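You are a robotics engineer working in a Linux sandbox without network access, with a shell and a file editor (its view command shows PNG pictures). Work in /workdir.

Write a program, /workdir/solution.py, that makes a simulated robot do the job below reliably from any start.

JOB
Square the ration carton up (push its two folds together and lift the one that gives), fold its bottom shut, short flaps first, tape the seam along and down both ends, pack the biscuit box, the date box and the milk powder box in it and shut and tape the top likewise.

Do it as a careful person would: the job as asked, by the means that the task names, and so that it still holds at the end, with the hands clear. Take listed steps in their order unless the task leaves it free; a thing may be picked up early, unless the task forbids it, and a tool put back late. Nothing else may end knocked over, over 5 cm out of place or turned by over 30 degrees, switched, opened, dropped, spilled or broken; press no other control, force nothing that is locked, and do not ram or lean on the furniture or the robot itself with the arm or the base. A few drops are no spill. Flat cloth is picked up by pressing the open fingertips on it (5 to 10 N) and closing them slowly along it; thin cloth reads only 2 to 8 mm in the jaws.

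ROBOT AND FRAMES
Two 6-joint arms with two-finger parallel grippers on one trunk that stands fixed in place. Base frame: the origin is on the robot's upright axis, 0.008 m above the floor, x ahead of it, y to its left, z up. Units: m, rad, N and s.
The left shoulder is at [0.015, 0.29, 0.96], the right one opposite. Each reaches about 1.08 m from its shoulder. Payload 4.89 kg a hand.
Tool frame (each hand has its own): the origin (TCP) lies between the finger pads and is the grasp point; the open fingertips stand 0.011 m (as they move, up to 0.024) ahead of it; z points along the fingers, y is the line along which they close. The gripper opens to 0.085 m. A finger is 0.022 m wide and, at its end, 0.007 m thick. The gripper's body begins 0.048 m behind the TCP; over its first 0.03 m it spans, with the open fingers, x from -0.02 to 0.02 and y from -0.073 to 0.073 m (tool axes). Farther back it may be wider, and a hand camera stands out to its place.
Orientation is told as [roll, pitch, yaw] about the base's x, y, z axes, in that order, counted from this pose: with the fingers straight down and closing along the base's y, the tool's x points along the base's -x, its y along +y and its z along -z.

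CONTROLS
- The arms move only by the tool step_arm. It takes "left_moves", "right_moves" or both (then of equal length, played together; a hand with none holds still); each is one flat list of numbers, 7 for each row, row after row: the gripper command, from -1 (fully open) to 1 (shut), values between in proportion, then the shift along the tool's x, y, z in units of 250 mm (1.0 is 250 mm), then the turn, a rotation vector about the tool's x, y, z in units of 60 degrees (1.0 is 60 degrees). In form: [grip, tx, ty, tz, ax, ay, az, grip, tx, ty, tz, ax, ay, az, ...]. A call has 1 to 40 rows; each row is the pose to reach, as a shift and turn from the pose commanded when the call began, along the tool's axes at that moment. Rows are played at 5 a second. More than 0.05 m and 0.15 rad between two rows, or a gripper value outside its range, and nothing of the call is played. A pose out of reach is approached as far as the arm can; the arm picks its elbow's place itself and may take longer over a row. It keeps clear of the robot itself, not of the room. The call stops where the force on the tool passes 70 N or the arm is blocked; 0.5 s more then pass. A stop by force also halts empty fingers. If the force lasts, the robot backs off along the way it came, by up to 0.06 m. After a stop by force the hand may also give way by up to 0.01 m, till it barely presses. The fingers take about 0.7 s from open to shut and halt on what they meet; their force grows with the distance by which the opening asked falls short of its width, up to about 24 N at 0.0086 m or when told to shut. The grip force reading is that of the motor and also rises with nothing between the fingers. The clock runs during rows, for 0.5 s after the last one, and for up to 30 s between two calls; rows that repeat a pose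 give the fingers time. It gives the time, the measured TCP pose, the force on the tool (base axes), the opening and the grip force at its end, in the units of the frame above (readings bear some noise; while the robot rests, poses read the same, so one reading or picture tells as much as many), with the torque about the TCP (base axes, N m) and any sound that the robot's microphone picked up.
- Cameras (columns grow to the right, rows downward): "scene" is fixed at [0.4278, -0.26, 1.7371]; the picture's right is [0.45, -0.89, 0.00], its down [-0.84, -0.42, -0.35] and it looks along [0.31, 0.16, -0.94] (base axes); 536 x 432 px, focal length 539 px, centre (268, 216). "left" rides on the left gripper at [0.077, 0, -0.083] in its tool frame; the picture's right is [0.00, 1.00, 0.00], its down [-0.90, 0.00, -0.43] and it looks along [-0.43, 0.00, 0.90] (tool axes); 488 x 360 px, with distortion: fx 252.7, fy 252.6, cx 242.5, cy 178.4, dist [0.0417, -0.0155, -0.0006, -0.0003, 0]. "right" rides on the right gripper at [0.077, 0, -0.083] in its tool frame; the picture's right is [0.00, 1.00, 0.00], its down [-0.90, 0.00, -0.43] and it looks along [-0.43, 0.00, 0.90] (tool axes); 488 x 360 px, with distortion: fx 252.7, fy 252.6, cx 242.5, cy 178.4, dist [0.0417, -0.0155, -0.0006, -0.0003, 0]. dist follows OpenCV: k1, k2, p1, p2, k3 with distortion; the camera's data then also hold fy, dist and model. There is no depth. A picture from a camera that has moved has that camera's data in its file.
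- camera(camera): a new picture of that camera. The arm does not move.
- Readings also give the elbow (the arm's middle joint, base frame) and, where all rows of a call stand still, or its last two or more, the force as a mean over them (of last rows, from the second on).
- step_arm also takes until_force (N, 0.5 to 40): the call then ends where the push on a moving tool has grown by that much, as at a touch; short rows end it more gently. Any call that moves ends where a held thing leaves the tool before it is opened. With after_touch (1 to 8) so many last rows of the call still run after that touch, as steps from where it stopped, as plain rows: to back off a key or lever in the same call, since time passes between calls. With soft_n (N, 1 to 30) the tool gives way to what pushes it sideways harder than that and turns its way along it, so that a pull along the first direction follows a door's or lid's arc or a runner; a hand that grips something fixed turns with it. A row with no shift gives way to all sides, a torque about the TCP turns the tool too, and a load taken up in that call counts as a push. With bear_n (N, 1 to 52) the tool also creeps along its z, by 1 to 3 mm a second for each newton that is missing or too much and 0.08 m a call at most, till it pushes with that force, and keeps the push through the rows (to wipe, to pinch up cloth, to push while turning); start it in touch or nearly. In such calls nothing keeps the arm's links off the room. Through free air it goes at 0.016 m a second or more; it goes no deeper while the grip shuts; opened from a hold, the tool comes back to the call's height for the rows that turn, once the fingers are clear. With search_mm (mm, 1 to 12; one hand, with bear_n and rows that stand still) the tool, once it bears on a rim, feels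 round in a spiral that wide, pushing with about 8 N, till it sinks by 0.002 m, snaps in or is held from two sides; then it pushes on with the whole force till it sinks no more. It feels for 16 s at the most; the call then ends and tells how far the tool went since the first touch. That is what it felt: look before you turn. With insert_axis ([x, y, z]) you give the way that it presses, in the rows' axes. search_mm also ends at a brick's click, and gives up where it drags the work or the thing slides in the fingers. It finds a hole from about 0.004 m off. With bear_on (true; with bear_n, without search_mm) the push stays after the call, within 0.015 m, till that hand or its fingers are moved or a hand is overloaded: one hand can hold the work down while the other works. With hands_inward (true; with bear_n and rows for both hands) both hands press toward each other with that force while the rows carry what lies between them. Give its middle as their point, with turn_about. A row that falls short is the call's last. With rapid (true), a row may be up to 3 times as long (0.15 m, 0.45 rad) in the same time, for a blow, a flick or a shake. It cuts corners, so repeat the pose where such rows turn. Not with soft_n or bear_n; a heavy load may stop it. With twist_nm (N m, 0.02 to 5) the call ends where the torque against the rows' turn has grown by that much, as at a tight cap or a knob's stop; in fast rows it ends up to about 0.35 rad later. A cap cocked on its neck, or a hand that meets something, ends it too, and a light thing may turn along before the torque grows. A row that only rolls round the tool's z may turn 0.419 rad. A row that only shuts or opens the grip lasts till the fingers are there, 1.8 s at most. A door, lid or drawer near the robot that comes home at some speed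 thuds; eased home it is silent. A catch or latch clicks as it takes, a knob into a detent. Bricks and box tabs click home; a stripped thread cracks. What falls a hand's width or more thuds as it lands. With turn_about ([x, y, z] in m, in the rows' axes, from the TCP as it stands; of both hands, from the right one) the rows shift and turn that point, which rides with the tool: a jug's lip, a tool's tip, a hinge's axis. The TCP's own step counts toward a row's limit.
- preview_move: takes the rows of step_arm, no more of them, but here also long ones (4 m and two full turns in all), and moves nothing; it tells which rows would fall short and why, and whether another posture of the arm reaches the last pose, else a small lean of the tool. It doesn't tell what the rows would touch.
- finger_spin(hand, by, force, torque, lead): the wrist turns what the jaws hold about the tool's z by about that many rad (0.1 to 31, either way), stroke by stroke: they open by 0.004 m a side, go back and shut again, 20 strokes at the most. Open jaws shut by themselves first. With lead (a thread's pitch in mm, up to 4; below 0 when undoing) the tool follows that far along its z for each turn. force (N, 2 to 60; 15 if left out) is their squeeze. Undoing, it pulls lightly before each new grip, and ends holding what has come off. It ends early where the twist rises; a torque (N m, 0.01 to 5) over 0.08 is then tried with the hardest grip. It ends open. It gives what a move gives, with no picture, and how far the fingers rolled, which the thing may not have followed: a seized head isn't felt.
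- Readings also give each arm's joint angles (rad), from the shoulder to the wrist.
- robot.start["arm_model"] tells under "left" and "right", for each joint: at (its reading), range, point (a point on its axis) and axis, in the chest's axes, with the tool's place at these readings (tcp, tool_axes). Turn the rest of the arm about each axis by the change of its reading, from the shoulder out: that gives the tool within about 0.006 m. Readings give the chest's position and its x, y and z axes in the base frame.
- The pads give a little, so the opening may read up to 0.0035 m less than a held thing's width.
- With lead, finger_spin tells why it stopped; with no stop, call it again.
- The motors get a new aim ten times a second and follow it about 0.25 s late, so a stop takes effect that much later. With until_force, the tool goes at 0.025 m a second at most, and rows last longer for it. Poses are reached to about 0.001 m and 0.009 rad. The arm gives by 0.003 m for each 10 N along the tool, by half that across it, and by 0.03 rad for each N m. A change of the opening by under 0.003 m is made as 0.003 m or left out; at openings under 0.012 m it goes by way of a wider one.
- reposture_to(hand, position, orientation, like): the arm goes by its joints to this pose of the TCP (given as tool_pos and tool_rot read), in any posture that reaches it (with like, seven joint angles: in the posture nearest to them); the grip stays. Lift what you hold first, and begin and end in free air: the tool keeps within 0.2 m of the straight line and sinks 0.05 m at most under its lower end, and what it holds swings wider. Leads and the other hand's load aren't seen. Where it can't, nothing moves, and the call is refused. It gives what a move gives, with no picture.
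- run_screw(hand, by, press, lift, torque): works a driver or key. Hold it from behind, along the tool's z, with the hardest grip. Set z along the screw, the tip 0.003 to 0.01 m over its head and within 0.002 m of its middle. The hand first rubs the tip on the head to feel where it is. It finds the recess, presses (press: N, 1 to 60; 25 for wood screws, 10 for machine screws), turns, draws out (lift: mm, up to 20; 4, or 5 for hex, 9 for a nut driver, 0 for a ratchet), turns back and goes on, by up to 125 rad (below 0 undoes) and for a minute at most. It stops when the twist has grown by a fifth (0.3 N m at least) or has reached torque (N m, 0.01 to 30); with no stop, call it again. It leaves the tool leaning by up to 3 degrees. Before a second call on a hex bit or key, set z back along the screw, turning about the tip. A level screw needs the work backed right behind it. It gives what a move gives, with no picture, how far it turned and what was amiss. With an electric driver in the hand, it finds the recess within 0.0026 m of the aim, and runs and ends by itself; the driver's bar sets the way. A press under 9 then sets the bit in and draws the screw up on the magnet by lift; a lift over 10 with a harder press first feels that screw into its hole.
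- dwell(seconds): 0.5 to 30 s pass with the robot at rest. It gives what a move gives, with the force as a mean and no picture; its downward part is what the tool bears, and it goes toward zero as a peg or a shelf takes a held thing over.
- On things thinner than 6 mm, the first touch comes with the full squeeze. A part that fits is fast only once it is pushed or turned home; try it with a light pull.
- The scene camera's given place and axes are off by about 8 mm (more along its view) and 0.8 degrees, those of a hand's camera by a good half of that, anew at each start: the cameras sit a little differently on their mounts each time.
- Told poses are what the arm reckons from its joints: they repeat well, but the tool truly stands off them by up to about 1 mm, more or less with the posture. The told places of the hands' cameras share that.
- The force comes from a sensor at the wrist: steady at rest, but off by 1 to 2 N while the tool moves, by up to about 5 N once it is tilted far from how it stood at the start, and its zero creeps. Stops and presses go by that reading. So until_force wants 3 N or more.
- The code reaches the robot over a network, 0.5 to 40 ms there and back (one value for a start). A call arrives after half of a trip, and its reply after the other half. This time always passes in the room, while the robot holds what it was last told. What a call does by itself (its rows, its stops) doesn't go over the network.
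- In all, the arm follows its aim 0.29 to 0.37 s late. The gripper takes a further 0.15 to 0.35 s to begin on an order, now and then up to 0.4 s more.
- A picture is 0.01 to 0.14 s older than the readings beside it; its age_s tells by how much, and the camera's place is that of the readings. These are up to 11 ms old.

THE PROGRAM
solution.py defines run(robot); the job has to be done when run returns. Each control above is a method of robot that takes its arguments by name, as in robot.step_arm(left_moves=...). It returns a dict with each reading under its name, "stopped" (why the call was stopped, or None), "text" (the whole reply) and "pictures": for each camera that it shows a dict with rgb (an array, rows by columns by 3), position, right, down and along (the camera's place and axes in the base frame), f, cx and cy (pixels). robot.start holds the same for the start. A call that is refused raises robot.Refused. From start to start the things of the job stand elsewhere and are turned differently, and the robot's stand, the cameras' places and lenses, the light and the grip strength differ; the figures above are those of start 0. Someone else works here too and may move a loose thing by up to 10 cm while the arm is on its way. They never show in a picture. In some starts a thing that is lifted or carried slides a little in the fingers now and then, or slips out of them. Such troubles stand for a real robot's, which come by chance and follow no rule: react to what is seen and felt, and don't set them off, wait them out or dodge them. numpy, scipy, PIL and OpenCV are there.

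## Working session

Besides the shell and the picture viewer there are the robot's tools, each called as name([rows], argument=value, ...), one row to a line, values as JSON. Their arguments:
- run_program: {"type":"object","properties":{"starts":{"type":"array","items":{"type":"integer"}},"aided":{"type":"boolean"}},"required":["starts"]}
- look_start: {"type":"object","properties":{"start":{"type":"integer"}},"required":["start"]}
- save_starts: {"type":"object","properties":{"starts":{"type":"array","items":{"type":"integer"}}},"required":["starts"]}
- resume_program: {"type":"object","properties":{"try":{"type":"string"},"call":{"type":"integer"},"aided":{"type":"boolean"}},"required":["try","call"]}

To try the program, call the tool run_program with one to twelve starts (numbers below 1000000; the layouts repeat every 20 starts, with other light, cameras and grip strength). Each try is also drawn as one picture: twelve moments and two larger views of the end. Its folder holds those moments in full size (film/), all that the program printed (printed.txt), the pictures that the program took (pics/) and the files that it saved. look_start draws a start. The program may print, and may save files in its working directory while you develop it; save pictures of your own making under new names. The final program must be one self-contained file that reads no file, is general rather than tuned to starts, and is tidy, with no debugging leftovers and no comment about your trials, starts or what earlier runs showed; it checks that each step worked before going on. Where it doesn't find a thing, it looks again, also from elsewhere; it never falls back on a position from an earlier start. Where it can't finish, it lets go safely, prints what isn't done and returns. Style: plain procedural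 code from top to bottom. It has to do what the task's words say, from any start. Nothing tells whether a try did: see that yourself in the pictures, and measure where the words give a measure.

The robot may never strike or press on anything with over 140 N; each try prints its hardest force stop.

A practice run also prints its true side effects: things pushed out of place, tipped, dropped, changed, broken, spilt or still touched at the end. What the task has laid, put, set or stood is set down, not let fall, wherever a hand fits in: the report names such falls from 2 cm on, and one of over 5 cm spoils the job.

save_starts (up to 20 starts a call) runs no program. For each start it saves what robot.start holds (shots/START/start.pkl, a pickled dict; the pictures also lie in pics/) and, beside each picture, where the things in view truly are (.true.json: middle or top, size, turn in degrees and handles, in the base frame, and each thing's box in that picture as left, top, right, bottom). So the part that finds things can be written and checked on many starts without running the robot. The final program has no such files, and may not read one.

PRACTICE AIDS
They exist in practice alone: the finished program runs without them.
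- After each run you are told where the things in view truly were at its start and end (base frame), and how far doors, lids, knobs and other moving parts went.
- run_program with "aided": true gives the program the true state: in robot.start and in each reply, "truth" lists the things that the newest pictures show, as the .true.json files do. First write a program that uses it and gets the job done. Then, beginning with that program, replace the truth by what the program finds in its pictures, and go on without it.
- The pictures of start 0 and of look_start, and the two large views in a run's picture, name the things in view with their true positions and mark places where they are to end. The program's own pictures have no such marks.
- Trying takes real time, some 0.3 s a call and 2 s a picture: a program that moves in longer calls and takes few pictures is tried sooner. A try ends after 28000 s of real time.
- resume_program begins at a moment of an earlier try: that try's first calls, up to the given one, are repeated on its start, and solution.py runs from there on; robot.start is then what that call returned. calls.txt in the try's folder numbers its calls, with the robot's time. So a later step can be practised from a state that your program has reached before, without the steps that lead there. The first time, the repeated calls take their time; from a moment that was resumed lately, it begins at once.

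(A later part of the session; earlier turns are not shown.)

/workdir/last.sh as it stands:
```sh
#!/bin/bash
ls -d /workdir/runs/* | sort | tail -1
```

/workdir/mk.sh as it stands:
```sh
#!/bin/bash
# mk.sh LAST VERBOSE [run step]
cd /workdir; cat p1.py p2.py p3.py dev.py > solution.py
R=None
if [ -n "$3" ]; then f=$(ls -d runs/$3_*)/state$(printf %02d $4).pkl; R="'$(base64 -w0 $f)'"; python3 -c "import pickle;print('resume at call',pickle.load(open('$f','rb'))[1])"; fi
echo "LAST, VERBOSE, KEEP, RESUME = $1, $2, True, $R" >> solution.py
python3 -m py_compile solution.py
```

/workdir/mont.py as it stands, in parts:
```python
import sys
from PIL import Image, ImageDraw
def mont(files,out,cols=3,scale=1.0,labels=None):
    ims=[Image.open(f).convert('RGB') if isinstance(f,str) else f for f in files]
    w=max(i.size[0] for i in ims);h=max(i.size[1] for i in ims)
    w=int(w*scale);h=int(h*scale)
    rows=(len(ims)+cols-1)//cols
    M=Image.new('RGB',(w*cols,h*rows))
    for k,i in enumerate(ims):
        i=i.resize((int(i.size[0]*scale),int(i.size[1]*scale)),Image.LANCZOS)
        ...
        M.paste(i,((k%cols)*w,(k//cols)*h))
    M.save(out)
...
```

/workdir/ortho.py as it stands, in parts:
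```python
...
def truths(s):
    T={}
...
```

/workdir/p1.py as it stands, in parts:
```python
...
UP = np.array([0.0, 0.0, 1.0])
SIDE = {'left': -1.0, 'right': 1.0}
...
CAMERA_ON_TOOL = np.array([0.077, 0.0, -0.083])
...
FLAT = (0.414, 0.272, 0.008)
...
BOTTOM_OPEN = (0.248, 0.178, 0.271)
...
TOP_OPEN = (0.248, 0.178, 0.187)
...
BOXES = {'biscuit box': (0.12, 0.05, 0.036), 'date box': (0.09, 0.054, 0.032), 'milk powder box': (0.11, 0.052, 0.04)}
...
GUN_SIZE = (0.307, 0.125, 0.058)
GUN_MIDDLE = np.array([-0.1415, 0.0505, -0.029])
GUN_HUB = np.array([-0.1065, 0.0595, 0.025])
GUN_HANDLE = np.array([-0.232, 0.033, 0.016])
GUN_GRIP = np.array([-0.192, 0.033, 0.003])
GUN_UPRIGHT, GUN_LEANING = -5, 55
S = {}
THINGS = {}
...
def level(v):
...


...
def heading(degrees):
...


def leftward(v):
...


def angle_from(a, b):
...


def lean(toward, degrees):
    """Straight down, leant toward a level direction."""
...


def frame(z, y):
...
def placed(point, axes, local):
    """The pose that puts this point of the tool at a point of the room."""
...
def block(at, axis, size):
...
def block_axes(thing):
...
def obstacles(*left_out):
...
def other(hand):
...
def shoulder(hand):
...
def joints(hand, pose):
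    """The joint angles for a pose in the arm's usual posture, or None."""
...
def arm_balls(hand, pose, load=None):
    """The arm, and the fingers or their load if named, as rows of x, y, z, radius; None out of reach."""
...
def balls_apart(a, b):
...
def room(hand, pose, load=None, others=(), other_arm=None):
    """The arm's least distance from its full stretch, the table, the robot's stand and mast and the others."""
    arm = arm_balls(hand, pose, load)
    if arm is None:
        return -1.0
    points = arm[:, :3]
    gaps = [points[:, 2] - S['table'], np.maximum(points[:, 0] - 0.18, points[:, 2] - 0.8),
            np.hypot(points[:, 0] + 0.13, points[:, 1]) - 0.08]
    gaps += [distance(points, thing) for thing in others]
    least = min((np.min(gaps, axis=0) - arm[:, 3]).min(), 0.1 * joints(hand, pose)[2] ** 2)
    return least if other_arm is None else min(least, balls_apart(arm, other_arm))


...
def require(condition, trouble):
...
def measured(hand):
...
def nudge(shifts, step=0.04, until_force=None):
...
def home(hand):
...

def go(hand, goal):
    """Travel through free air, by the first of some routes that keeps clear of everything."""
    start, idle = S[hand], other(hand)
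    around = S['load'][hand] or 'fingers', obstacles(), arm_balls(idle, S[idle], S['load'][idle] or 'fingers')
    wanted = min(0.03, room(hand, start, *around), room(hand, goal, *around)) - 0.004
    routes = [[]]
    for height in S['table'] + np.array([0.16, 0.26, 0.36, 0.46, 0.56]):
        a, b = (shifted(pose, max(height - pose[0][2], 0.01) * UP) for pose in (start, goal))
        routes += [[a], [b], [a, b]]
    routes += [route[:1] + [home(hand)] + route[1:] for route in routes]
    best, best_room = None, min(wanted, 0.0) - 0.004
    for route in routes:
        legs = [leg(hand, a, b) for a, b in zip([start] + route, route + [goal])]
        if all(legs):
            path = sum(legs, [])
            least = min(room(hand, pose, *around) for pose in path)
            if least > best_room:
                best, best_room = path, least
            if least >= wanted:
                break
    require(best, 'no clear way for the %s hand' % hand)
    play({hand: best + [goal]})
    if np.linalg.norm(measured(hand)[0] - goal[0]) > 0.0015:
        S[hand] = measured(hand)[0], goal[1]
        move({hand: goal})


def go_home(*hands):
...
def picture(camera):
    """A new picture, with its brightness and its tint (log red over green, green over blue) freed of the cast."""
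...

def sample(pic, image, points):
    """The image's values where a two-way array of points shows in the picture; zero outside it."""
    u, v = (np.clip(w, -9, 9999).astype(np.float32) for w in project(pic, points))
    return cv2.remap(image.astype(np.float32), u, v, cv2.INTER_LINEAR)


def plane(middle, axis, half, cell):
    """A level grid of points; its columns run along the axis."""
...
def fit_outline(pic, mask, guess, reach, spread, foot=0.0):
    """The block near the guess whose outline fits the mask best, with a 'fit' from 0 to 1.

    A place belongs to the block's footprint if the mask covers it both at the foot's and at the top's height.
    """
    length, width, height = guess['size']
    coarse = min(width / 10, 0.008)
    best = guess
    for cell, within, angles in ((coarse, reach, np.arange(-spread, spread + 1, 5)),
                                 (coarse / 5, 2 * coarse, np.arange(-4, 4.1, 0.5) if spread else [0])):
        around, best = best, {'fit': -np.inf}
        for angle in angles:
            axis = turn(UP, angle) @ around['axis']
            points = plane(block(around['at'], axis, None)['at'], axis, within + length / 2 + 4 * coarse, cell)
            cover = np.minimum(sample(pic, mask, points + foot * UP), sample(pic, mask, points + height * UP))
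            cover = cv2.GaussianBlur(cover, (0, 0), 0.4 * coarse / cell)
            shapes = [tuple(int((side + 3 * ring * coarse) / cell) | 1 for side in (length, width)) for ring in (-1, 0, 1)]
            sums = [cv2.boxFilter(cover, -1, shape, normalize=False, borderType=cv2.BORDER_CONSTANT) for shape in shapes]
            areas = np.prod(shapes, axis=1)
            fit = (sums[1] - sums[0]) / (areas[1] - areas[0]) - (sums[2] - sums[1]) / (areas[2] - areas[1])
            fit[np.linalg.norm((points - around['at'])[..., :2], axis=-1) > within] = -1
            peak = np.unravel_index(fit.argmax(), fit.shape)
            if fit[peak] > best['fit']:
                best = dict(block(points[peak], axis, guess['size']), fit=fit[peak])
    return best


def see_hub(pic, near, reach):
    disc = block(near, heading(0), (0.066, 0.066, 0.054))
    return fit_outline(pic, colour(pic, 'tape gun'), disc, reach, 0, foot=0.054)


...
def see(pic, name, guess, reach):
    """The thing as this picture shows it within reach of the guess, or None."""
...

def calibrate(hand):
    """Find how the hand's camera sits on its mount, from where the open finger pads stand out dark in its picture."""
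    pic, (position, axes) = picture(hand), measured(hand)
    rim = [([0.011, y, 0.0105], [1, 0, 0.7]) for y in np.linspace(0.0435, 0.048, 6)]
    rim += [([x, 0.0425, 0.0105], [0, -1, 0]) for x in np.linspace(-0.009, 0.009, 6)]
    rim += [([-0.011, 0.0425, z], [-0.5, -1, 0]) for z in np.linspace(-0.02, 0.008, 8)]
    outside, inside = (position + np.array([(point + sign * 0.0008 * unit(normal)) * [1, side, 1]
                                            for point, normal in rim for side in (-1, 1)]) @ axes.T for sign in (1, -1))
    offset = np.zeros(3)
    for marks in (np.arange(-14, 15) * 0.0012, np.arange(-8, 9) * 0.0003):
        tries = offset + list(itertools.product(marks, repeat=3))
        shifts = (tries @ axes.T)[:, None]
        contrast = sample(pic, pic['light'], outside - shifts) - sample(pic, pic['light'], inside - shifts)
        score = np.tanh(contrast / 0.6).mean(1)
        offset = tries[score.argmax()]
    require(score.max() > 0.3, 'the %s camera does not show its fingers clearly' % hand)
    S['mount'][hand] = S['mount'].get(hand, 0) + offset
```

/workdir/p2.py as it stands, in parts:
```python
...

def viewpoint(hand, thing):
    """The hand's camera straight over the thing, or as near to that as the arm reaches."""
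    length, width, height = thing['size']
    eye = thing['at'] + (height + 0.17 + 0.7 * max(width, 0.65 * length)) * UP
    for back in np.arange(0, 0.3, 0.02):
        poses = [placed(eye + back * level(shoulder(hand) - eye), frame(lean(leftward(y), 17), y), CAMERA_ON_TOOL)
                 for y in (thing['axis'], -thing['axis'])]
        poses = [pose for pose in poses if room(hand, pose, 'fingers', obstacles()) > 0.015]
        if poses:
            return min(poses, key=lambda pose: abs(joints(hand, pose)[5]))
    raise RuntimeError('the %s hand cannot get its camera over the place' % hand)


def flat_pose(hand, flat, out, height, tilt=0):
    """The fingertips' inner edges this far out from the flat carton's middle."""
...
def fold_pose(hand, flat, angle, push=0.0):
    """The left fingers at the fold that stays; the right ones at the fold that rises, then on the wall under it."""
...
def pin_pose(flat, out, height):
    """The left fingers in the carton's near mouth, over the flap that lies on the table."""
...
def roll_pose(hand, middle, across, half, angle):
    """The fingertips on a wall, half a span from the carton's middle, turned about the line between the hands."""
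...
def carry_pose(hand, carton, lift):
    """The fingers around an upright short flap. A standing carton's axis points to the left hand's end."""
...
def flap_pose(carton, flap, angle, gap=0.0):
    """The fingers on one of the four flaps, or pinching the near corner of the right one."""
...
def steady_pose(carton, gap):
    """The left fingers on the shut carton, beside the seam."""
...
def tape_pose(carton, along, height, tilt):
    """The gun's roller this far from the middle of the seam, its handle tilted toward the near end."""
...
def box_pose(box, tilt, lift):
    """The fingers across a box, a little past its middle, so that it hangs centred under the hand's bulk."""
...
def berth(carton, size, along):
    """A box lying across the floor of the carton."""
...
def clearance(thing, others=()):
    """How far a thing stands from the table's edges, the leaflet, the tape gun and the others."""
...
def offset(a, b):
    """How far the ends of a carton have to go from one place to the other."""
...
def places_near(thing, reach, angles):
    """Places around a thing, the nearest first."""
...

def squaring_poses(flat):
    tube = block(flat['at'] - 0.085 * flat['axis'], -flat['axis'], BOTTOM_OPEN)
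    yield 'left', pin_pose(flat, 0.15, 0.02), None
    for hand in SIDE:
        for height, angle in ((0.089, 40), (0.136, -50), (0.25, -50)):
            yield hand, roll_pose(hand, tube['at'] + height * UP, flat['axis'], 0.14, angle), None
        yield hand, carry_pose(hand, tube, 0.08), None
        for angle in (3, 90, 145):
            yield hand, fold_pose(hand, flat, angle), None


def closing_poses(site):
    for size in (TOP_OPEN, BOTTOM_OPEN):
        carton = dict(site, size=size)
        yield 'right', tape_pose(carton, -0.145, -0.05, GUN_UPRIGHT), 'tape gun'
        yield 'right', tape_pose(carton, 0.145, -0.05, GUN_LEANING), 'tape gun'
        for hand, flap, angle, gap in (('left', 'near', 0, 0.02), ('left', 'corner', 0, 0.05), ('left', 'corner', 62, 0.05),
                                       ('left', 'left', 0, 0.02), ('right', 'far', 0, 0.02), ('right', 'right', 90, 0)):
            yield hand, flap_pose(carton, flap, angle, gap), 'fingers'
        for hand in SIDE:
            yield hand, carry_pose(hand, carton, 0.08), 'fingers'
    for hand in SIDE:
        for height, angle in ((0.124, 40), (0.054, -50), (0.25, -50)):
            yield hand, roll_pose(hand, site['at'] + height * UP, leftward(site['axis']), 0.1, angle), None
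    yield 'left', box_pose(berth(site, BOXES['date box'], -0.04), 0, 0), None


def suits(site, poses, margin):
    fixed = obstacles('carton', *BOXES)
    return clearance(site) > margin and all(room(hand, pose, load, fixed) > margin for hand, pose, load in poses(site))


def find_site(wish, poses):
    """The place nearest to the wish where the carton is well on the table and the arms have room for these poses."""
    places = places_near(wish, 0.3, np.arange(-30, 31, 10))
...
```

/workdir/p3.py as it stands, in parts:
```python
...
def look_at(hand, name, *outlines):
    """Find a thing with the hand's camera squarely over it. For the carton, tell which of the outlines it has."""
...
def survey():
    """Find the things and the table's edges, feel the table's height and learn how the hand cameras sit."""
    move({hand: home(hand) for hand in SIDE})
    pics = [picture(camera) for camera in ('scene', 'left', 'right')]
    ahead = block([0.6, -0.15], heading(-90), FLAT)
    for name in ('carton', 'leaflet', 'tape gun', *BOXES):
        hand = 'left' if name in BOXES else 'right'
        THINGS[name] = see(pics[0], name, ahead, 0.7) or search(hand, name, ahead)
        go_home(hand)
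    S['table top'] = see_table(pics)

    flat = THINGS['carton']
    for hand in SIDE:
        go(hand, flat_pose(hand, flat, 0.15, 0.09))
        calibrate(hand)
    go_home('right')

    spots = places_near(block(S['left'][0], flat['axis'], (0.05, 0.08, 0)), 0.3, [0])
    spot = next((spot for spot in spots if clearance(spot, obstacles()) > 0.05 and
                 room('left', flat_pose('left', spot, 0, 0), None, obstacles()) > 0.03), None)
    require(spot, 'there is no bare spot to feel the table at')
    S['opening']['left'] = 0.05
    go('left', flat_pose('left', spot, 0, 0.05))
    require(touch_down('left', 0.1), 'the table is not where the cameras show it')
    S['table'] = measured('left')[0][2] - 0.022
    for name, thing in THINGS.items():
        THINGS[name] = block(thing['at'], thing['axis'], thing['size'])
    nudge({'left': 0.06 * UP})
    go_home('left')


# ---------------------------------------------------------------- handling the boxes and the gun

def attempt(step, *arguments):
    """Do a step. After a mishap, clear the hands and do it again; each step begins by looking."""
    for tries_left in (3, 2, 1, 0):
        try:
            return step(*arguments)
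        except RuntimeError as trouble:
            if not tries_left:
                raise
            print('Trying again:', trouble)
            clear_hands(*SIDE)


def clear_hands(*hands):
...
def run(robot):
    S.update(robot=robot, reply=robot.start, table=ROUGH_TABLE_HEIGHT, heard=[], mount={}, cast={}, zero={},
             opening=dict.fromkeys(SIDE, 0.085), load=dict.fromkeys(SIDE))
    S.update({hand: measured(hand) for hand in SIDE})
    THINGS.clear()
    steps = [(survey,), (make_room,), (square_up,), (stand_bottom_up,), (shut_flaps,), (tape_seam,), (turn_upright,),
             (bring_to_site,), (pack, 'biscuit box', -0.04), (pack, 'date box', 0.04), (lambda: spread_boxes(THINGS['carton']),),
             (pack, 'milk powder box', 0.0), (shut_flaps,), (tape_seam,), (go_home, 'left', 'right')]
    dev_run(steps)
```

```bash
cd /workdir && cat $(./last.sh)/log.txt | cut -c1-220
```

```text
   0 === step 0 survey t=0
   4 see carton [ 0.426 -0.254] -84 h0.008 fit 0.63 ERR [ 2. -1.] mm 0.5 deg 
   4 see leaflet [ 0.829 -0.239] -84 h0.265 fit 0.75  
   4 see tape gun [ 0.489 -0.602] 8 h0.058 fit 0.73 ERR [-1.  1.] mm -7.1 deg 
   4 see biscuit box [0.299 0.158] -78 h0.036 fit 0.76 ERR [-3.  2.] mm -0.5 deg 
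   4 see date box [0.414 0.024] -29 h0.032 fit 0.77 ERR [-1.  3.] mm -0.5 deg 
   4 see milk powder box [0.529 0.146] -12 h0.052 fit 0.59 ERR [-4.  4.] mm -0.5 deg 
  13 table 0.7393 [0.74] {'left': array([ 6.6, -4.8,  7.2]), 'right': array([ 2.4,  0. , -2.4])}
  14 after 
  14 === step 1 make_room t=35
  16 see carton [ 0.423 -0.255] -85 h0.008 fit 0.64 ERR [ 3. -4.] mm 0.0 deg bw=178 lw=2
  16 site [ 0.503 -0.255] -85 off 0.080
  16 site [0.51 0.03] 150 off 0.055
  19 see milk powder box [0.532 0.142] -11 h0.040 fit 0.77 ERR [-1.  1.] mm 1.0 deg 
  21 see milk powder box [0.532 0.141] -12 h0.040 fit 0.66 ERR [ 1. -0.] mm 0.0 deg 
  24 grip {'left': np.float64(0.048999999999999995)} [(0.0512, 5.8)]
  29 grip {'left': np.float64(0.061)} [(0.0612, 0.1)]
  32 see biscuit box [0.297 0.153] -80 h0.036 fit 0.75 ERR [ 0. -2.] mm -1.5 deg 
  34 see biscuit box [0.298 0.153] -78 h0.036 fit 0.76 ERR [ 1. -1.] mm 0.0 deg 
  37 grip {'left': np.float64(0.047)} [(0.0491, 6.0)]
  42 grip {'left': np.float64(0.059)} [(0.0588, 0.0)]
  45 see date box [0.413 0.023] -28 h0.032 fit 0.78 ERR [-1.  2.] mm 0.5 deg 
  47 see date box [0.41  0.023] -27 h0.032 fit 0.72 ERR [-4.  0.] mm 1.5 deg 
  50 grip {'left': np.float64(0.051)} [(0.0536, 6.9)]
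  56 grip {'left': np.float64(0.063)} [(0.0631, 0.0)]
  60 see carton [ 0.429 -0.271] -84 h0.008 fit 0.46 ERR [19.  1.] mm 0.5 deg bw=178 lw=2 rw=2
  60 FAILED RuntimeError('the carton has been moved') [('make_room', 956), ('confirm', 775), ('require', 208)]
  63 bw=178 lw=2 rw=2 [[-0.2, 0.5, 0.6], [-0.7, -0.3, 0.7]]
```

```bash
cd /workdir && d=$(./last.sh); ls $d/pics | grep png | tr '\n' ' '; python3 mont.py v/a.png 3 1 $(ls $d/pics/*.png | grep -v 000_ | sed -n '1,5p;7,9p;14p'); wc -l p1.py p2.py p3.py
```

```text
000_left.png 000_right.png 000_scene.png 002_scene.png 003_left.png 004_right.png 007_left.png 009_right.png 018_scene.png 020_right.png 024_left.png 027_left.png 041_left.png 043_left.png 058_left.png 060_left.png 077_right.png 078_left.png 079_right.png 080_scene.png   556 p1.py
  185 p2.py
  467 p3.py
 1208 total
```

View /workdir/v/a.png

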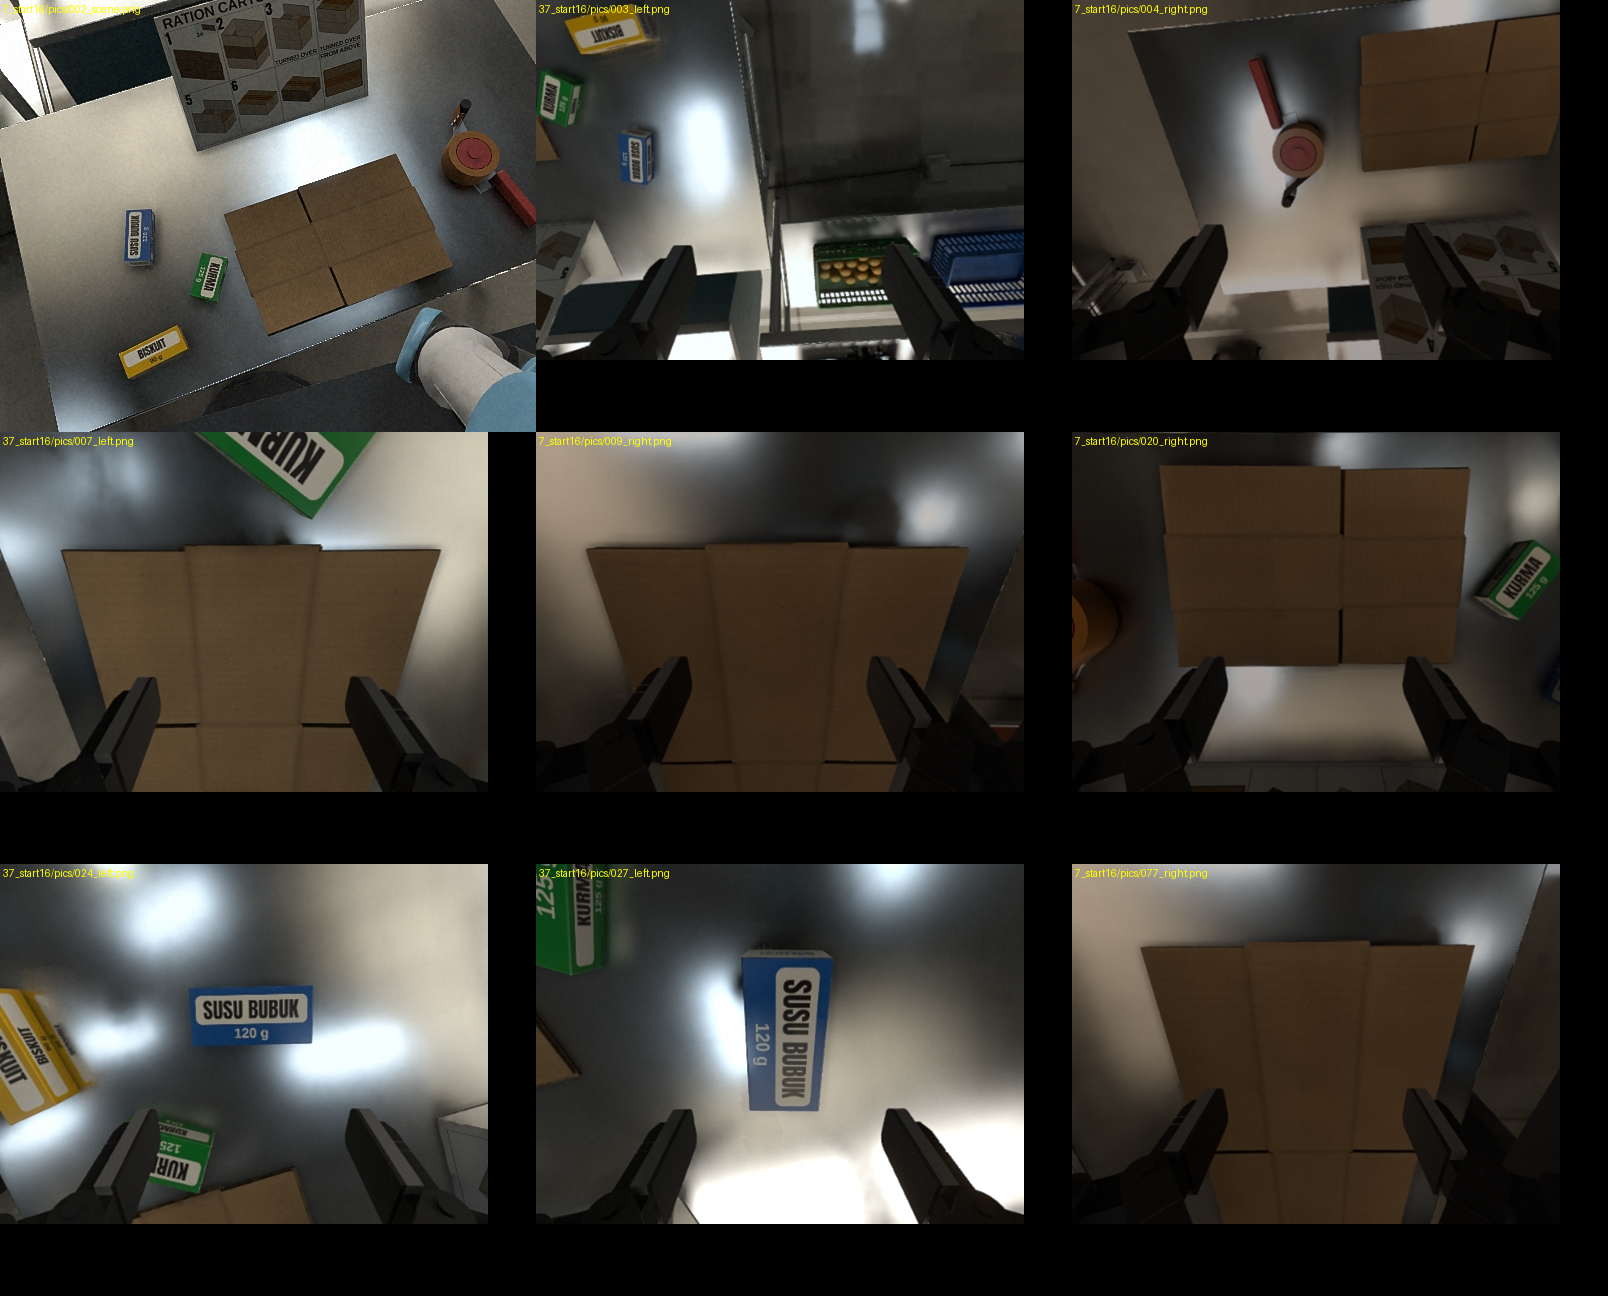

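```bash
cd /workdir && cat > t13.py <<'E'
import pickle, sys, glob
exec(open('p1.py').read()+open('p2.py').read())
from ortho import truths, mont, Image
ims=[]
def rect(pic,t,z):
    g={'at':np.array(t['centre'])-0.029*UP,'axis':heading(t['yaw'])}; o=g['at']-block_axes(g)@GUN_MIDDLE
    P=plane(o+block_axes(g)@[-0.15,0.04,z],g['axis'],0.17,0.0005)[180:-160]
    im=sample(pic,pic['rgb'],P); im=(255*(im/255)**0.6).astype(np.uint8).copy()
    px=lambda x,y:(int((x+0.32)/0.0005),int((y+0.13)/0.0005)-180)
    cv2.circle(im,px(*GUN_HUB[:2]),66,(0,255,0),1); cv2.rectangle(im,px(-0.295,0.033-0.011),px(-0.17,0.033+0.011),(0,255,0),1); cv2.circle(im,px(0,0),24,(0,255,0),1)
    return Image.fromarray(im)
for f in ('cam0004.pkl','cam0002.pkl'):
    pic,cam,T,*_=pickle.load(open('runs/037_start16/'+f,'rb')); ims+= [rect(pic,T['red tape gun'],z) for z in (0.016,0.025)]
for s in (4,11,14):
    pic=pickle.load(open(f'shots/{s}/start.pkl','rb'))['pictures']['scene']; ims+= [rect(pic,truths(s)['red tape gun'],z) for z in (0.016,0.025)]
mont(ims,'v/a.png',2,0.8)
E
python3 t13.py
```

```text
(no output)
```

View /workdir/v/a.png

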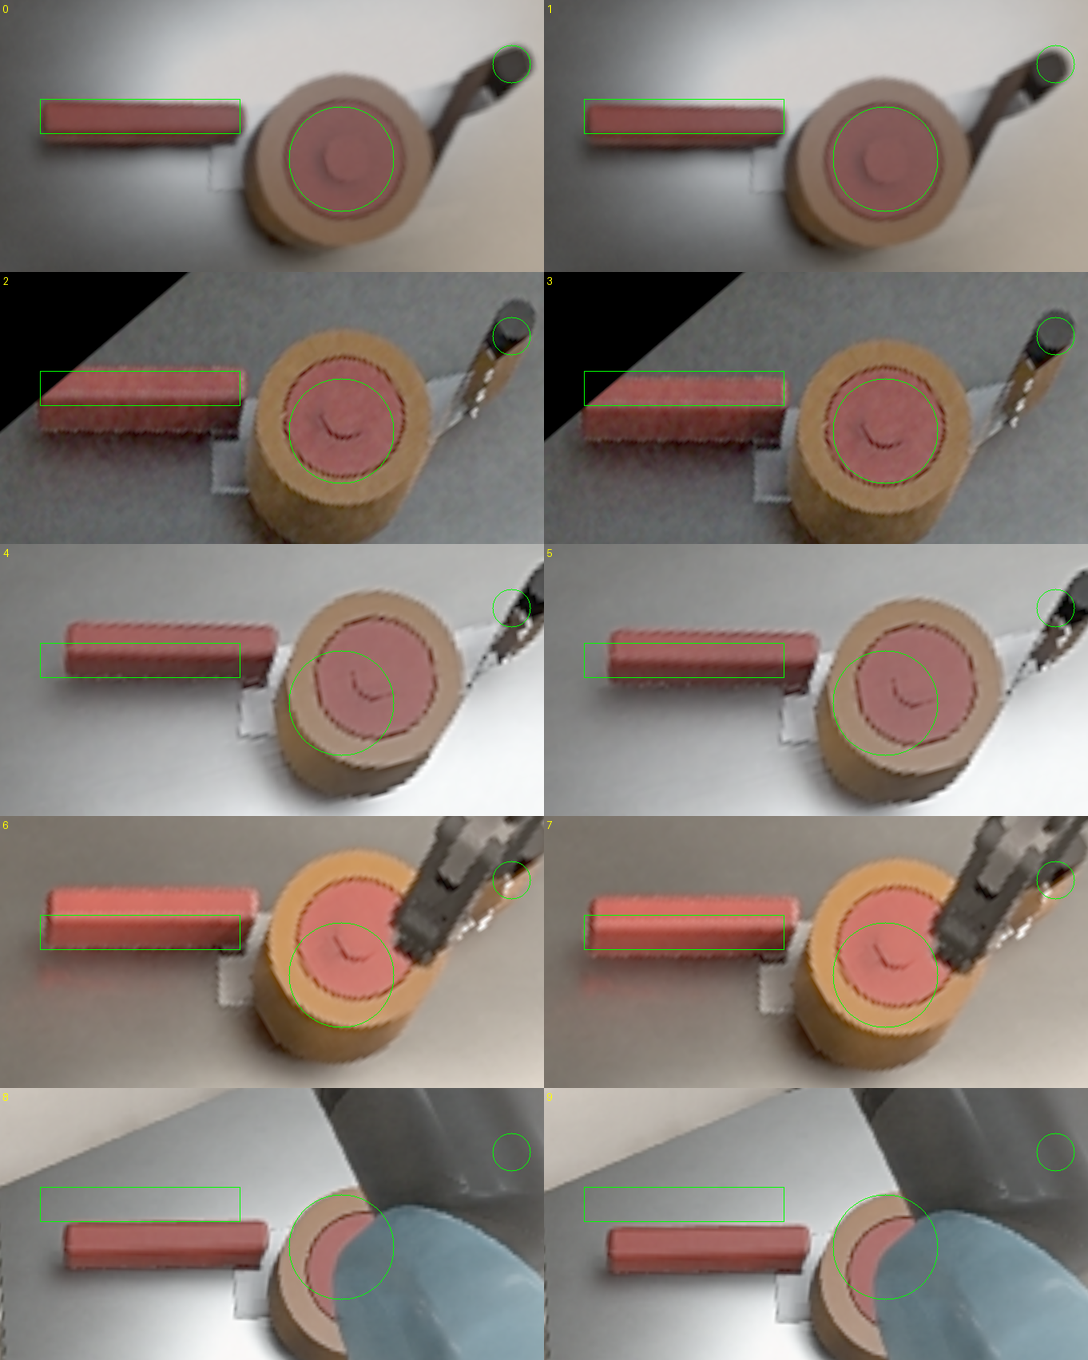

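```bash
cd /workdir && cat > ed.py <<'E'
def sub(f,*pairs):
    s=open('/workdir/'+f).read()
    for a,b in zip(pairs[::2],pairs[1::2]):
        assert s.count(a)==1,(s.count(a),a)
        s=s.replace(a,b)
    open('/workdir/'+f,'w').write(s)
def fn(f,name,new):
    s=open('/workdir/'+f).read(); a=s.index('def '+name+'(')
    b=s.find('\n\n\n',a); b=len(s)-1 if b<0 else b
    s=s[:a]+new.strip('\n')+s[b:] if new.strip() else s[:a]+s[b+3:]
    open('/workdir/'+f,'w').write(s)
E
python3 - <<'E'
from ed import *
sub('p1.py',"[-0.232, 0.033, 0.016]","[-0.232, 0.033, 0.0]","(0.066, 0.066, 0.054)","(0.068, 0.068, 0.054)",
'''def sample(pic, image, points):
    """The image's values where a two-way array of points shows in the picture; zero outside it."""''','''def sample(pic, image, points, outside=0.0):
    """The image's values where a two-way array of points shows in the picture."""''',
"u, v, cv2.INTER_LINEAR)","u, v, cv2.INTER_LINEAR, borderValue=outside)",
"np.minimum(sample(pic, mask, points + foot * UP), sample(pic, mask, points + height * UP))","np.minimum(sample(pic, mask, points + foot * UP, 0.5), sample(pic, mask, points + height * UP, 0.5))")
E
./mk.sh 99 1 037 1
```

```text
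resume at call 14
```

resume_program(try="037_start16", call=14, aided=true)

```text
start 16: the program ran to its end; ended at 231 s after 96 calls; force stops 0; side effects: none; picture: runs/038_start16/film.png
truly, at the start (base frame, m): ration carton middle [0.419, -0.167, 0.742], turned -85.0 degrees; biscuit box middle [0.298, 0.154, 0.758], turned -78.0 degrees; ration carton inside top [0.375, -0.171, 0.829], turned -85.0 degrees; date box middle [0.413, 0.021, 0.756], turned 152.0 degrees; milk powder box middle [0.532, 0.141, 0.76], turned -12.0 degrees; ration carton back top flap middle [0.529, -0.327, 0.752], turned to 0.0 degrees (shut 90.0, open 0.0); ration carton back wall middle [0.435, -0.336, 0.752], turned to 178.0 degrees (shut 90.0, open 0.0); red tape gun middle [0.49, -0.603, 0.769], turned 15.0 degrees; ration carton back bottom flap middle [0.342, -0.345, 0.752], turned to 0.0 degrees (shut 90.0, open 0.0); ration carton front top flap middle [0.512, -0.158, 0.742], turned to 0.0 degrees (shut 90.0, open 0.0); leaflet middle [0.819, -0.214, 0.873], turned -85.0 degrees; ration carton left top flap middle [0.505, -0.124, 0.749], turned to 0.0 degrees (shut 90.0, open 0.0); ration carton left wall middle [0.416, -0.132, 0.749], turned to 2.0 degrees (shut 90.0, open 0.0); ration carton front bottom flap middle [0.326, -0.176, 0.742], turned to 0.0 degrees (shut 90.0, open 0.0); ration carton left bottom flap middle [0.326, -0.141, 0.749], turned to 0.0 degrees (shut 90.0, open 0.0)
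truly, at the end (base frame, m): ration carton middle [0.51, -0.168, 0.742], turned -85.0 degrees; biscuit box middle [0.277, 0.233, 0.758], turned -79.0 degrees; ration carton inside top [0.466, -0.172, 0.829], turned -85.0 degrees; date box middle [0.713, 0.163, 0.756], turned 152.0 degrees; milk powder box middle [0.572, 0.263, 0.76], turned -11.0 degrees; ration carton right wall middle [0.527, -0.367, 0.776], turned to 23.1 degrees (shut 90.0, open 0.0); ration carton left bottom flap middle [0.417, -0.134, 0.779], turned to 0.0 degrees (shut 90.0, open 0.0); ration carton front bottom flap middle [0.417, -0.177, 0.742], turned to 0.1 degrees (shut 90.0, open 0.0); red tape gun middle [0.49, -0.603, 0.769], turned 15.0 degrees; ration carton right bottom flap middle [0.438, -0.374, 0.776], turned to -0.0 degrees (shut 90.0, open 0.0); ration carton right top flap middle [0.617, -0.359, 0.776], turned to -0.0 degrees (shut 90.0, open 0.0); ration carton back wall middle [0.524, -0.324, 0.813], turned to 156.9 degrees (shut 90.0, open 0.0); ration carton back bottom flap middle [0.43, -0.332, 0.813], turned to 0.0 degrees (shut 90.0, open 0.0); ration carton back top flap middle [0.617, -0.316, 0.813], turned to 0.0 degrees (shut 90.0, open 0.0); ration carton left wall middle [0.507, -0.126, 0.779], turned to 23.1 degrees (shut 90.0, open 0.0); ration carton left top flap middle [0.596, -0.118, 0.779], turned to 0.0 degrees (shut 90.0, open 0.0)
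truly, parts that move: ration carton back top flap turns from 90 (shut) to 0 (open) degrees: 0 at the start, 0 to 0 on the way, 0 at the end; ration carton back wall turns from 90 (shut) to 0 (open) degrees: 178 at the start, 93.8 to 178 on the way, 156.9 at the end; ration carton back bottom flap turns from 90 (shut) to 0 (open) degrees: 0 at the start, 0 to 0 on the way, 0 at the end; ration carton front top flap turns from 90 (shut) to 0 (open) degrees: 0 at the start, 0 to 0.2 on the way, 0.2 at the end; ration carton left top flap turns from 90 (shut) to 0 (open) degrees: 0 at the start, 0 to 0 on the way, 0 at the end; ration carton left wall turns from 90 (shut) to 0 (open) degrees: 2 at the start, 2 to 86.2 on the way, 23.1 at the end; ration carton front bottom flap turns from 90 (shut) to 0 (open) degrees: 0 at the start, 0 to 0.1 on the way, 0.1 at the end; ration carton left bottom flap turns from 90 (shut) to 0 (open) degrees: 0 at the start, 0 to 0 on the way, 0 at the end
FAILED 2 a pose was out of reach
```

```bash
cd /workdir && cat $(./last.sh)/log.txt | cut -c1-220 | tail -n +17; head -16 $(./last.sh)/calls.txt | cut -c1-100
```

```text
  59 see carton [ 0.427 -0.249] -84 h0.008 fit 0.45 ERR [-3.  1.] mm 0.5 deg bw=178 lw=2 rw=2
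  65 press left 10.1/10 went 11.3 calls 5 [ 0.411 -0.115  0.771]
  68 press right 9.9/10 went 8.6 calls 3 [ 0.435 -0.395  0.774]
  70 STOP stopped in row 3 (left hand): the held thing left the tool; the commanded pose is now the measured one
  74 see carton [ 0.496 -0.254] -85 h0.008 fit 0.64 ERR [ 1. -3.] mm 0.0 deg bw=178 lw=2
  74 site [ 0.516 -0.254] -85 off 0.020
  74 site [0.51 0.03] 150 off 0.055
  77 see carton [ 0.499 -0.249] -84 h0.008 fit 0.45 ERR [-3.  0.] mm 0.5 deg bw=178 lw=2 rw=2
  82 press left 9.4/10 went 12.2 calls 4 [ 0.484 -0.114  0.771]
  85 press right 9.9/10 went 8.9 calls 3 [ 0.509 -0.395  0.775]
  87 STOP stopped in row 3 (right hand): the held thing left the tool; the commanded pose is now the measured one
  91 see carton [ 0.515 -0.255] -85 h0.008 fit 0.63 ERR [ 2. -4.] mm 0.0 deg bw=178 lw=2
  91 site [ 0.515 -0.255] -85 off 0.000
  91 site [0.51 0.03] 150 off 0.055
  92 after bw=178 lw=2
  92 === step 2 square_up t=185
  95 see carton [ 0.519 -0.249] -84 h0.008 fit 0.45 ERR [-3.  1.] mm 0.5 deg bw=178 lw=2 rw=2
 101 press left+right 34.2/32 went 14.9 calls 3 [ 0.497 -0.04   0.763] [ 0.535 -0.469  0.765]
 107 REACH ['left hand out of reach, approached as far as the arm can: row 12 (row 12: the arm would meet the other arm; short by 0.012 m and 0.087 rad)']
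 107 FAILED RuntimeError('a pose was out of reach') [('square_up', 990), ('move', 274), ('play', 251), ('require', 208)]
 110 bw=157 lw=23 rw=23 [[-0.2, 1.0, 2.3], [-0.4, -0.3, 0.5]]
1 2.7 s step_arm
2 2.7 s camera
3 2.7 s camera
4 2.8 s camera
5 12.4 s step_arm
6 12.5 s camera
7 16.7 s step_arm
8 16.7 s camera
9 21.0 s step_arm
10 23.6 s step_arm
11 29.6 s step_arm
12 30.6 s step_arm
13 35.1 s step_arm
14 35.1 s camera
15 39.4 s step_arm
16 39.4 s camera
```

```bash
cd /workdir && cat > t14.py <<'E'
import pickle, sys, glob
exec(open('p1.py').read()+open('p2.py').read())
np.set_printoptions(precision=3,suppress=True,linewidth=200)
pic,cam,T,s,r,th=pickle.load(open('runs/038_start16/cam0110.pkl','rb')); S.update(s,reply=r); THINGS.update(th)
A,B=(arm_balls(h,measured(h)) for h in SIDE)
d=np.linalg.norm(A[:, None, :3] - B[None, :, :3], axis=2) - A[:, None, 3] - B[None, :, 3]; print(d.min(),np.unravel_index(d.argmin(),d.shape))
for x in (0.5,0.55,0.6,0.7):
  for yaw in (-70,-90,-110):
    print(x,yaw,np.array([min(balls_apart(arm_balls('left',pin_pose(f,0.17,0.06)),arm_balls('right',fold_pose('right',f,a))) for a in (15,150)) if arm_balls('left',pin_pose(f,0.17,0.06)) is not None else -1 for y in np.arange(-0.3,0.06,0.05) for f in [block([x,y],heading(yaw),FLAT)]]))
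E
python3 t14.py; d=$(./last.sh); python3 mont.py v/a.png 2 1 $(ls $d/film/*.png | tail -2) $(ls $d/pics/*scene.png | tail -1)
```

```text
0.024399961439272484 (np.int64(21), np.int64(1))
0.5 -70 [-0.08  -0.05  -0.066 -0.036  0.008  0.056  0.091  0.105]
0.5 -90 [-0.057 -0.016  0.029  0.075  0.124  0.126  0.126  0.126]
0.5 -110 [0.064 0.108 0.126 0.126 0.126 0.126 0.126 0.126]
0.55 -70 [-0.056 -0.026 -0.019  0.     0.033  0.071  0.104  0.119]
0.55 -90 [-0.038  0.001  0.045  0.091  0.126  0.126  0.126  0.126]
0.55 -110 [0.082 0.125 0.126 0.126 0.126 0.126 0.126 0.126]
0.6 -70 [-0.014  0.006  0.012  0.03   0.058  0.093  0.116  0.126]
0.6 -90 [0.004 0.035 0.074 0.114 0.126 0.126 0.126 0.126]
0.6 -110 [0.109 0.126 0.126 0.126 0.126 0.126 0.126 0.126]
0.7 -70 [0.05  0.063 0.068 0.08  0.097 0.12  0.126 0.126]
0.7 -90 [0.075 0.099 0.126 0.126 0.126 0.126 0.126 0.126]
0.7 -110 [0.126 0.126 0.126 0.126 0.126 0.126 0.126 0.126]
```

View /workdir/v/a.png

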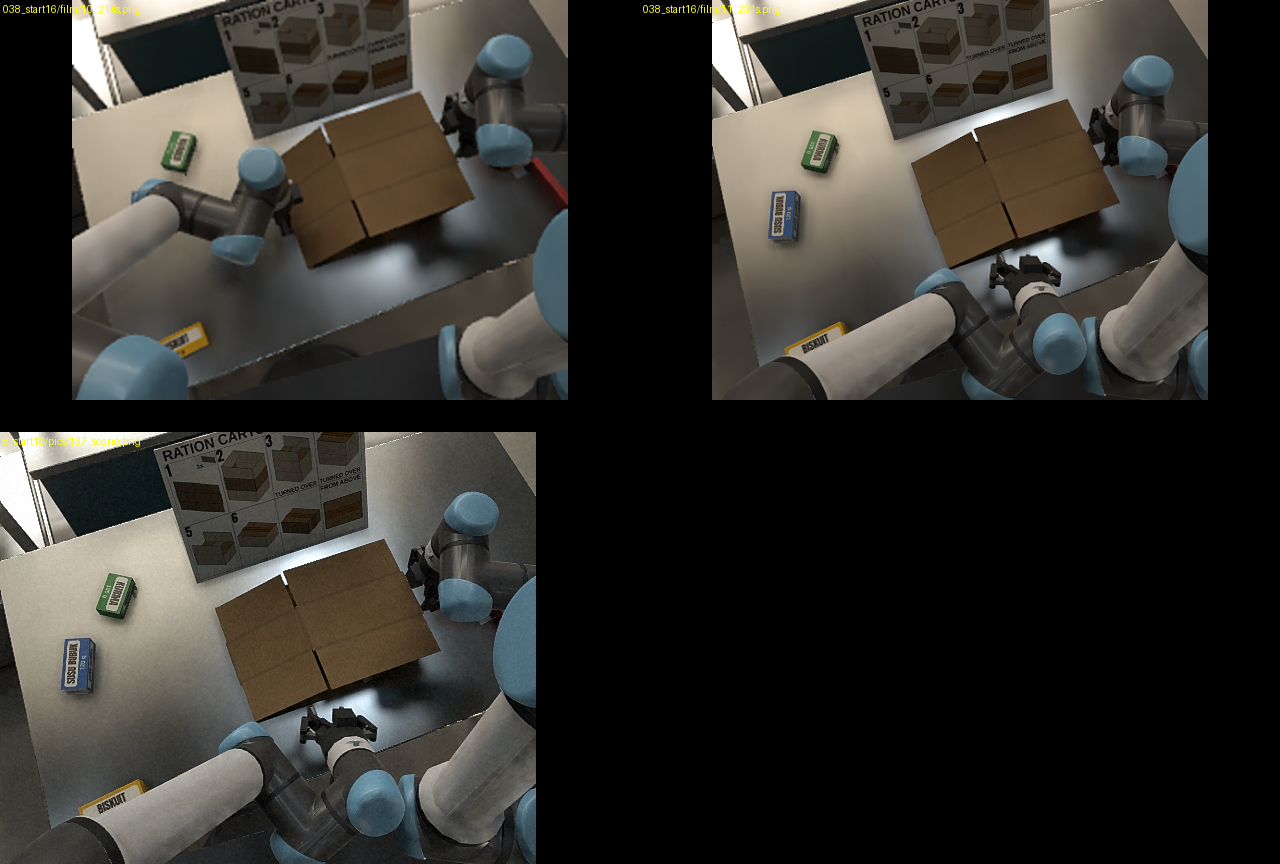

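```bash
cd /workdir && python3 - <<'E'
from ed import *
fn('p1.py','calibrate','')
s=open('p1.py').read(); open('p1.py','w').write(s.rstrip('\n')+'\n')
fn('p1.py','balls_apart','''
def arms_apart(a, b):
    """The gap between two arms. The robot keeps a wider berth around their upper links."""
    gaps = np.linalg.norm(a[:, None, :3] - b[None, :, :3], axis=2) - a[:, None, 3] - b[None, :, 3]
    return min(gaps.min() + 0.01, gaps[:8].min() - 0.025, gaps[:, :8].min() - 0.025)
''')
sub('p1.py','balls_apart(arm, other_arm)','arms_apart(arm, other_arm)')
fn('p2.py','viewpoint','''
def viewpoint(hand, thing, axes=None):
    """The hand's camera straight over the thing, or as near to that as the arm reaches, its rows along one of the axes."""
    length, width, height = thing['size']
    eye = thing['at'] + (height + 0.2 + 0.58 * max(width, 0.65 * length)) * UP
    for back in np.arange(0, 0.3, 0.02):
        poses = [placed(eye + back * level(shoulder(hand) - eye), frame(lean(leftward(y), 17), y), CAMERA_ON_TOOL)
                 for y in axes or (thing['axis'], -thing['axis'])]
        poses = [pose for pose in poses if room(hand, pose, *surroundings(hand)) > 0.015]
        if poses:
            return min(poses, key=lambda pose: abs(joints(hand, pose)[5]))
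    raise RuntimeError('the %s hand cannot get its camera over the place' % hand)
''')
sub('p1.py','''    start, idle = S[hand], other(hand)
    around = S['load'][hand] or 'fingers', obstacles(), arm_balls(idle, S[idle], S['load'][idle] or 'fingers')
''','''    start, around = S[hand], surroundings(hand)
''','''def go(hand, goal):''','''def surroundings(hand):
    idle = other(hand)
    return S['load'][hand] or 'fingers', obstacles(), arm_balls(idle, S[idle], S['load'][idle] or 'fingers')


def go(hand, goal):''')
fn('p2.py','squaring_poses','''
def squaring_poses(flat):
    """The tightest moments from squaring to carrying: the left pose, the right pose and the right hand's load."""
    tube = block(flat['at'] - 0.085 * flat['axis'], -flat['axis'], BOTTOM_OPEN)
    for angle in (3, 90, 145):
        yield pin_pose(flat, 0.16, 0.03), fold_pose('right', flat, angle), None
    yield fold_pose('left', flat, 3), fold_pose('right', flat, 3), None
    for height, angle in ((0.089, 40), (0.136, -50), (0.21, -50)):
        yield *(roll_pose(hand, tube['at'] + height * UP, flat['axis'], 0.16, angle) for hand in SIDE), None
    yield *(carry_pose(hand, tube, 0.07) for hand in SIDE), None
''')
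fn('p2.py','closing_poses','''
def closing_poses(site):
    """The same for shutting, taping, turning over and packing."""
    for size in (TOP_OPEN, BOTTOM_OPEN):
        carton = dict(site, size=size)
        yield flap_pose(carton, 'left', 90), tape_pose(carton, -0.145, -0.05, GUN_UPRIGHT), 'tape gun'
        yield flap_pose(carton, 'left', 90), tape_pose(carton, -0.01, 0.012, GUN_UPRIGHT), None
        yield steady_pose(carton, 0), tape_pose(carton, 0.145, -0.05, GUN_LEANING), None
        yield steady_pose(carton, 0), tape_pose(carton, 0.145, 0.012, GUN_UPRIGHT), None
        yield flap_pose(carton, 'near', 0, 0.02), flap_pose(carton, 'far', 0, 0.02), 'fingers'
        yield flap_pose(carton, 'corner', 62, 0.06), flap_pose(carton, 'right', 62), None
        yield flap_pose(carton, 'left', 90), flap_pose(carton, 'right', 90), None
        yield *(carry_pose(hand, carton, 0.07) for hand in SIDE), None
    for height, angle in ((0.124, 40), (0.054, -50), (0.21, -50)):
        yield *(roll_pose(hand, site['at'] + height * UP, leftward(site['axis']), 0.12, angle) for hand in SIDE), None
    yield box_pose(berth(site, BOXES['date box'], -0.04), 0, 0), home('right'), None
''')
fn('p2.py','suits','''
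def suits(site, poses, margin):
    fixed = obstacles('carton', *BOXES)
    return clearance(site) > margin and all(
        room('left', left, None, fixed) > margin and room('right', right, load, fixed, arm_balls('left', left)) > margin
        for left, right, load in poses(site))
''')
sub('p3.py','''    flat = THINGS['carton']
    for hand in SIDE:
        go(hand, flat_pose(hand, flat, 0.15, 0.09))
        calibrate(hand)
    go_home('right')

    spots = places_near(block(S['left'][0], flat['axis'], (0.05, 0.08, 0)), 0.3, [0])
''','''    spots = places_near(dict(THINGS['carton'], size=(0.05, 0.08, 0)), 0.5, [0])
''','''    nudge({'left': 0.06 * UP})
    go_home('left')
''','''    nudge({'left': 0.06 * UP})


def calibrate(hand):
    """Learn how the hand's camera sits on its mount, from how a box seems to shift as the camera turns over it."""
    go_home(other(hand))
    name = min(BOXES, key=lambda name: abs(np.linalg.norm(THINGS[name]['at'] - shoulder(hand)) - 0.6))
    box = look_at(hand, name)
    outward = level(box['at'] - shoulder(hand))
    places = []
    for axis in (outward, -outward, outward):
        go(hand, viewpoint(hand, box, [axis]))
        found = see(picture(hand), name, box, 0.04)
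        require(found, 'the %s has been moved' % name)
        places.append(found['at'])
    require(np.linalg.norm(places[0] - places[2]) < 0.003, 'the %s has been moved' % name)
    S['mount'][hand] = S[hand][1].T @ (places[1] - (places[0] + places[2]) / 2) / 2
''','''"""Find the things and the table's edges, feel the table's height and learn how the hand cameras sit."""''','''"""Find the things and the table's edges, and feel the table's height."""''',
"steps = [(survey,), ","steps = [(survey,), (calibrate, 'left'), (calibrate, 'right'), ")
E
cat > t12.py <<'E'
import pickle, time, sys
exec(open('p1.py').read()+open('p2.py').read())
np.set_printoptions(precision=3,suppress=True,linewidth=200)
def rooms(f,poses):
    fx=obstacles('carton',*BOXES)
    return np.array([(room('left',l,None,fx),room('right',r,ld,fx),arms_apart(arm_balls('left',l),arm_balls('right',r,ld))) for l,r,ld in poses(f)])
for s in map(int,sys.argv[1:]):
    T,tb=pickle.load(open(f'v/things{s}.pkl','rb')); THINGS.clear(); THINGS.update(T); S.update({'table':0.74,'table top':tb,'load':{}})
    if 'tape gun' not in T: THINGS['tape gun']=block([0.47,-0.66],heading(19),GUN_SIZE)
    t0=time.time(); o=[]
    for wish,poses in ((T['carton'],squaring_poses),(block([0.53,0.03],heading(160),BOTTOM_OPEN),closing_poses)):
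        try:
            f=find_site(wish,poses); o.append('%s %4.0f off %.2f room %s cl %.3f'%(f['at'][:2],angle_from(heading(0),f['axis']),offset(f,wish),rooms(f,poses).min(0),clearance(f,[])))
        except RuntimeError as e: o.append('none')
    print('%2d'%s,T['carton']['at'][:2],' | '.join(o),'%.0fs'%(time.time()-t0))
    if s==16: print(rooms(block([0.53,0.03],heading(162),BOTTOM_OPEN),closing_poses).T)
E
python3 t12.py 16; python3 --version
```

```text
16 [ 0.425 -0.253] [ 0.505 -0.193]  -94 off 0.13 room [0.027 0.052 0.042] cl 0.061 | [0.51 0.03]  160 off 0.02 room [0.026 0.019 0.019] cl 0.092 6s
[[ 0.105  0.105  0.105  0.105  0.102  0.072  0.105  0.105  0.105  0.105  0.105  0.105  0.105  0.105  0.105  0.105  0.105  0.026  0.105  0.065]
 [-0.001  0.105  0.058  0.105  0.105  0.105  0.105  0.105  0.04   0.105  0.058  0.105  0.105  0.105  0.105  0.105  0.087  0.026  0.105  0.105]
 [ 0.19   0.085  0.114  0.116  0.226  0.16   0.019  0.102  0.19   0.085  0.109  0.116  0.221  0.16   0.019  0.102  0.318  0.318  0.318  0.314]]
Python 3.13.15
```

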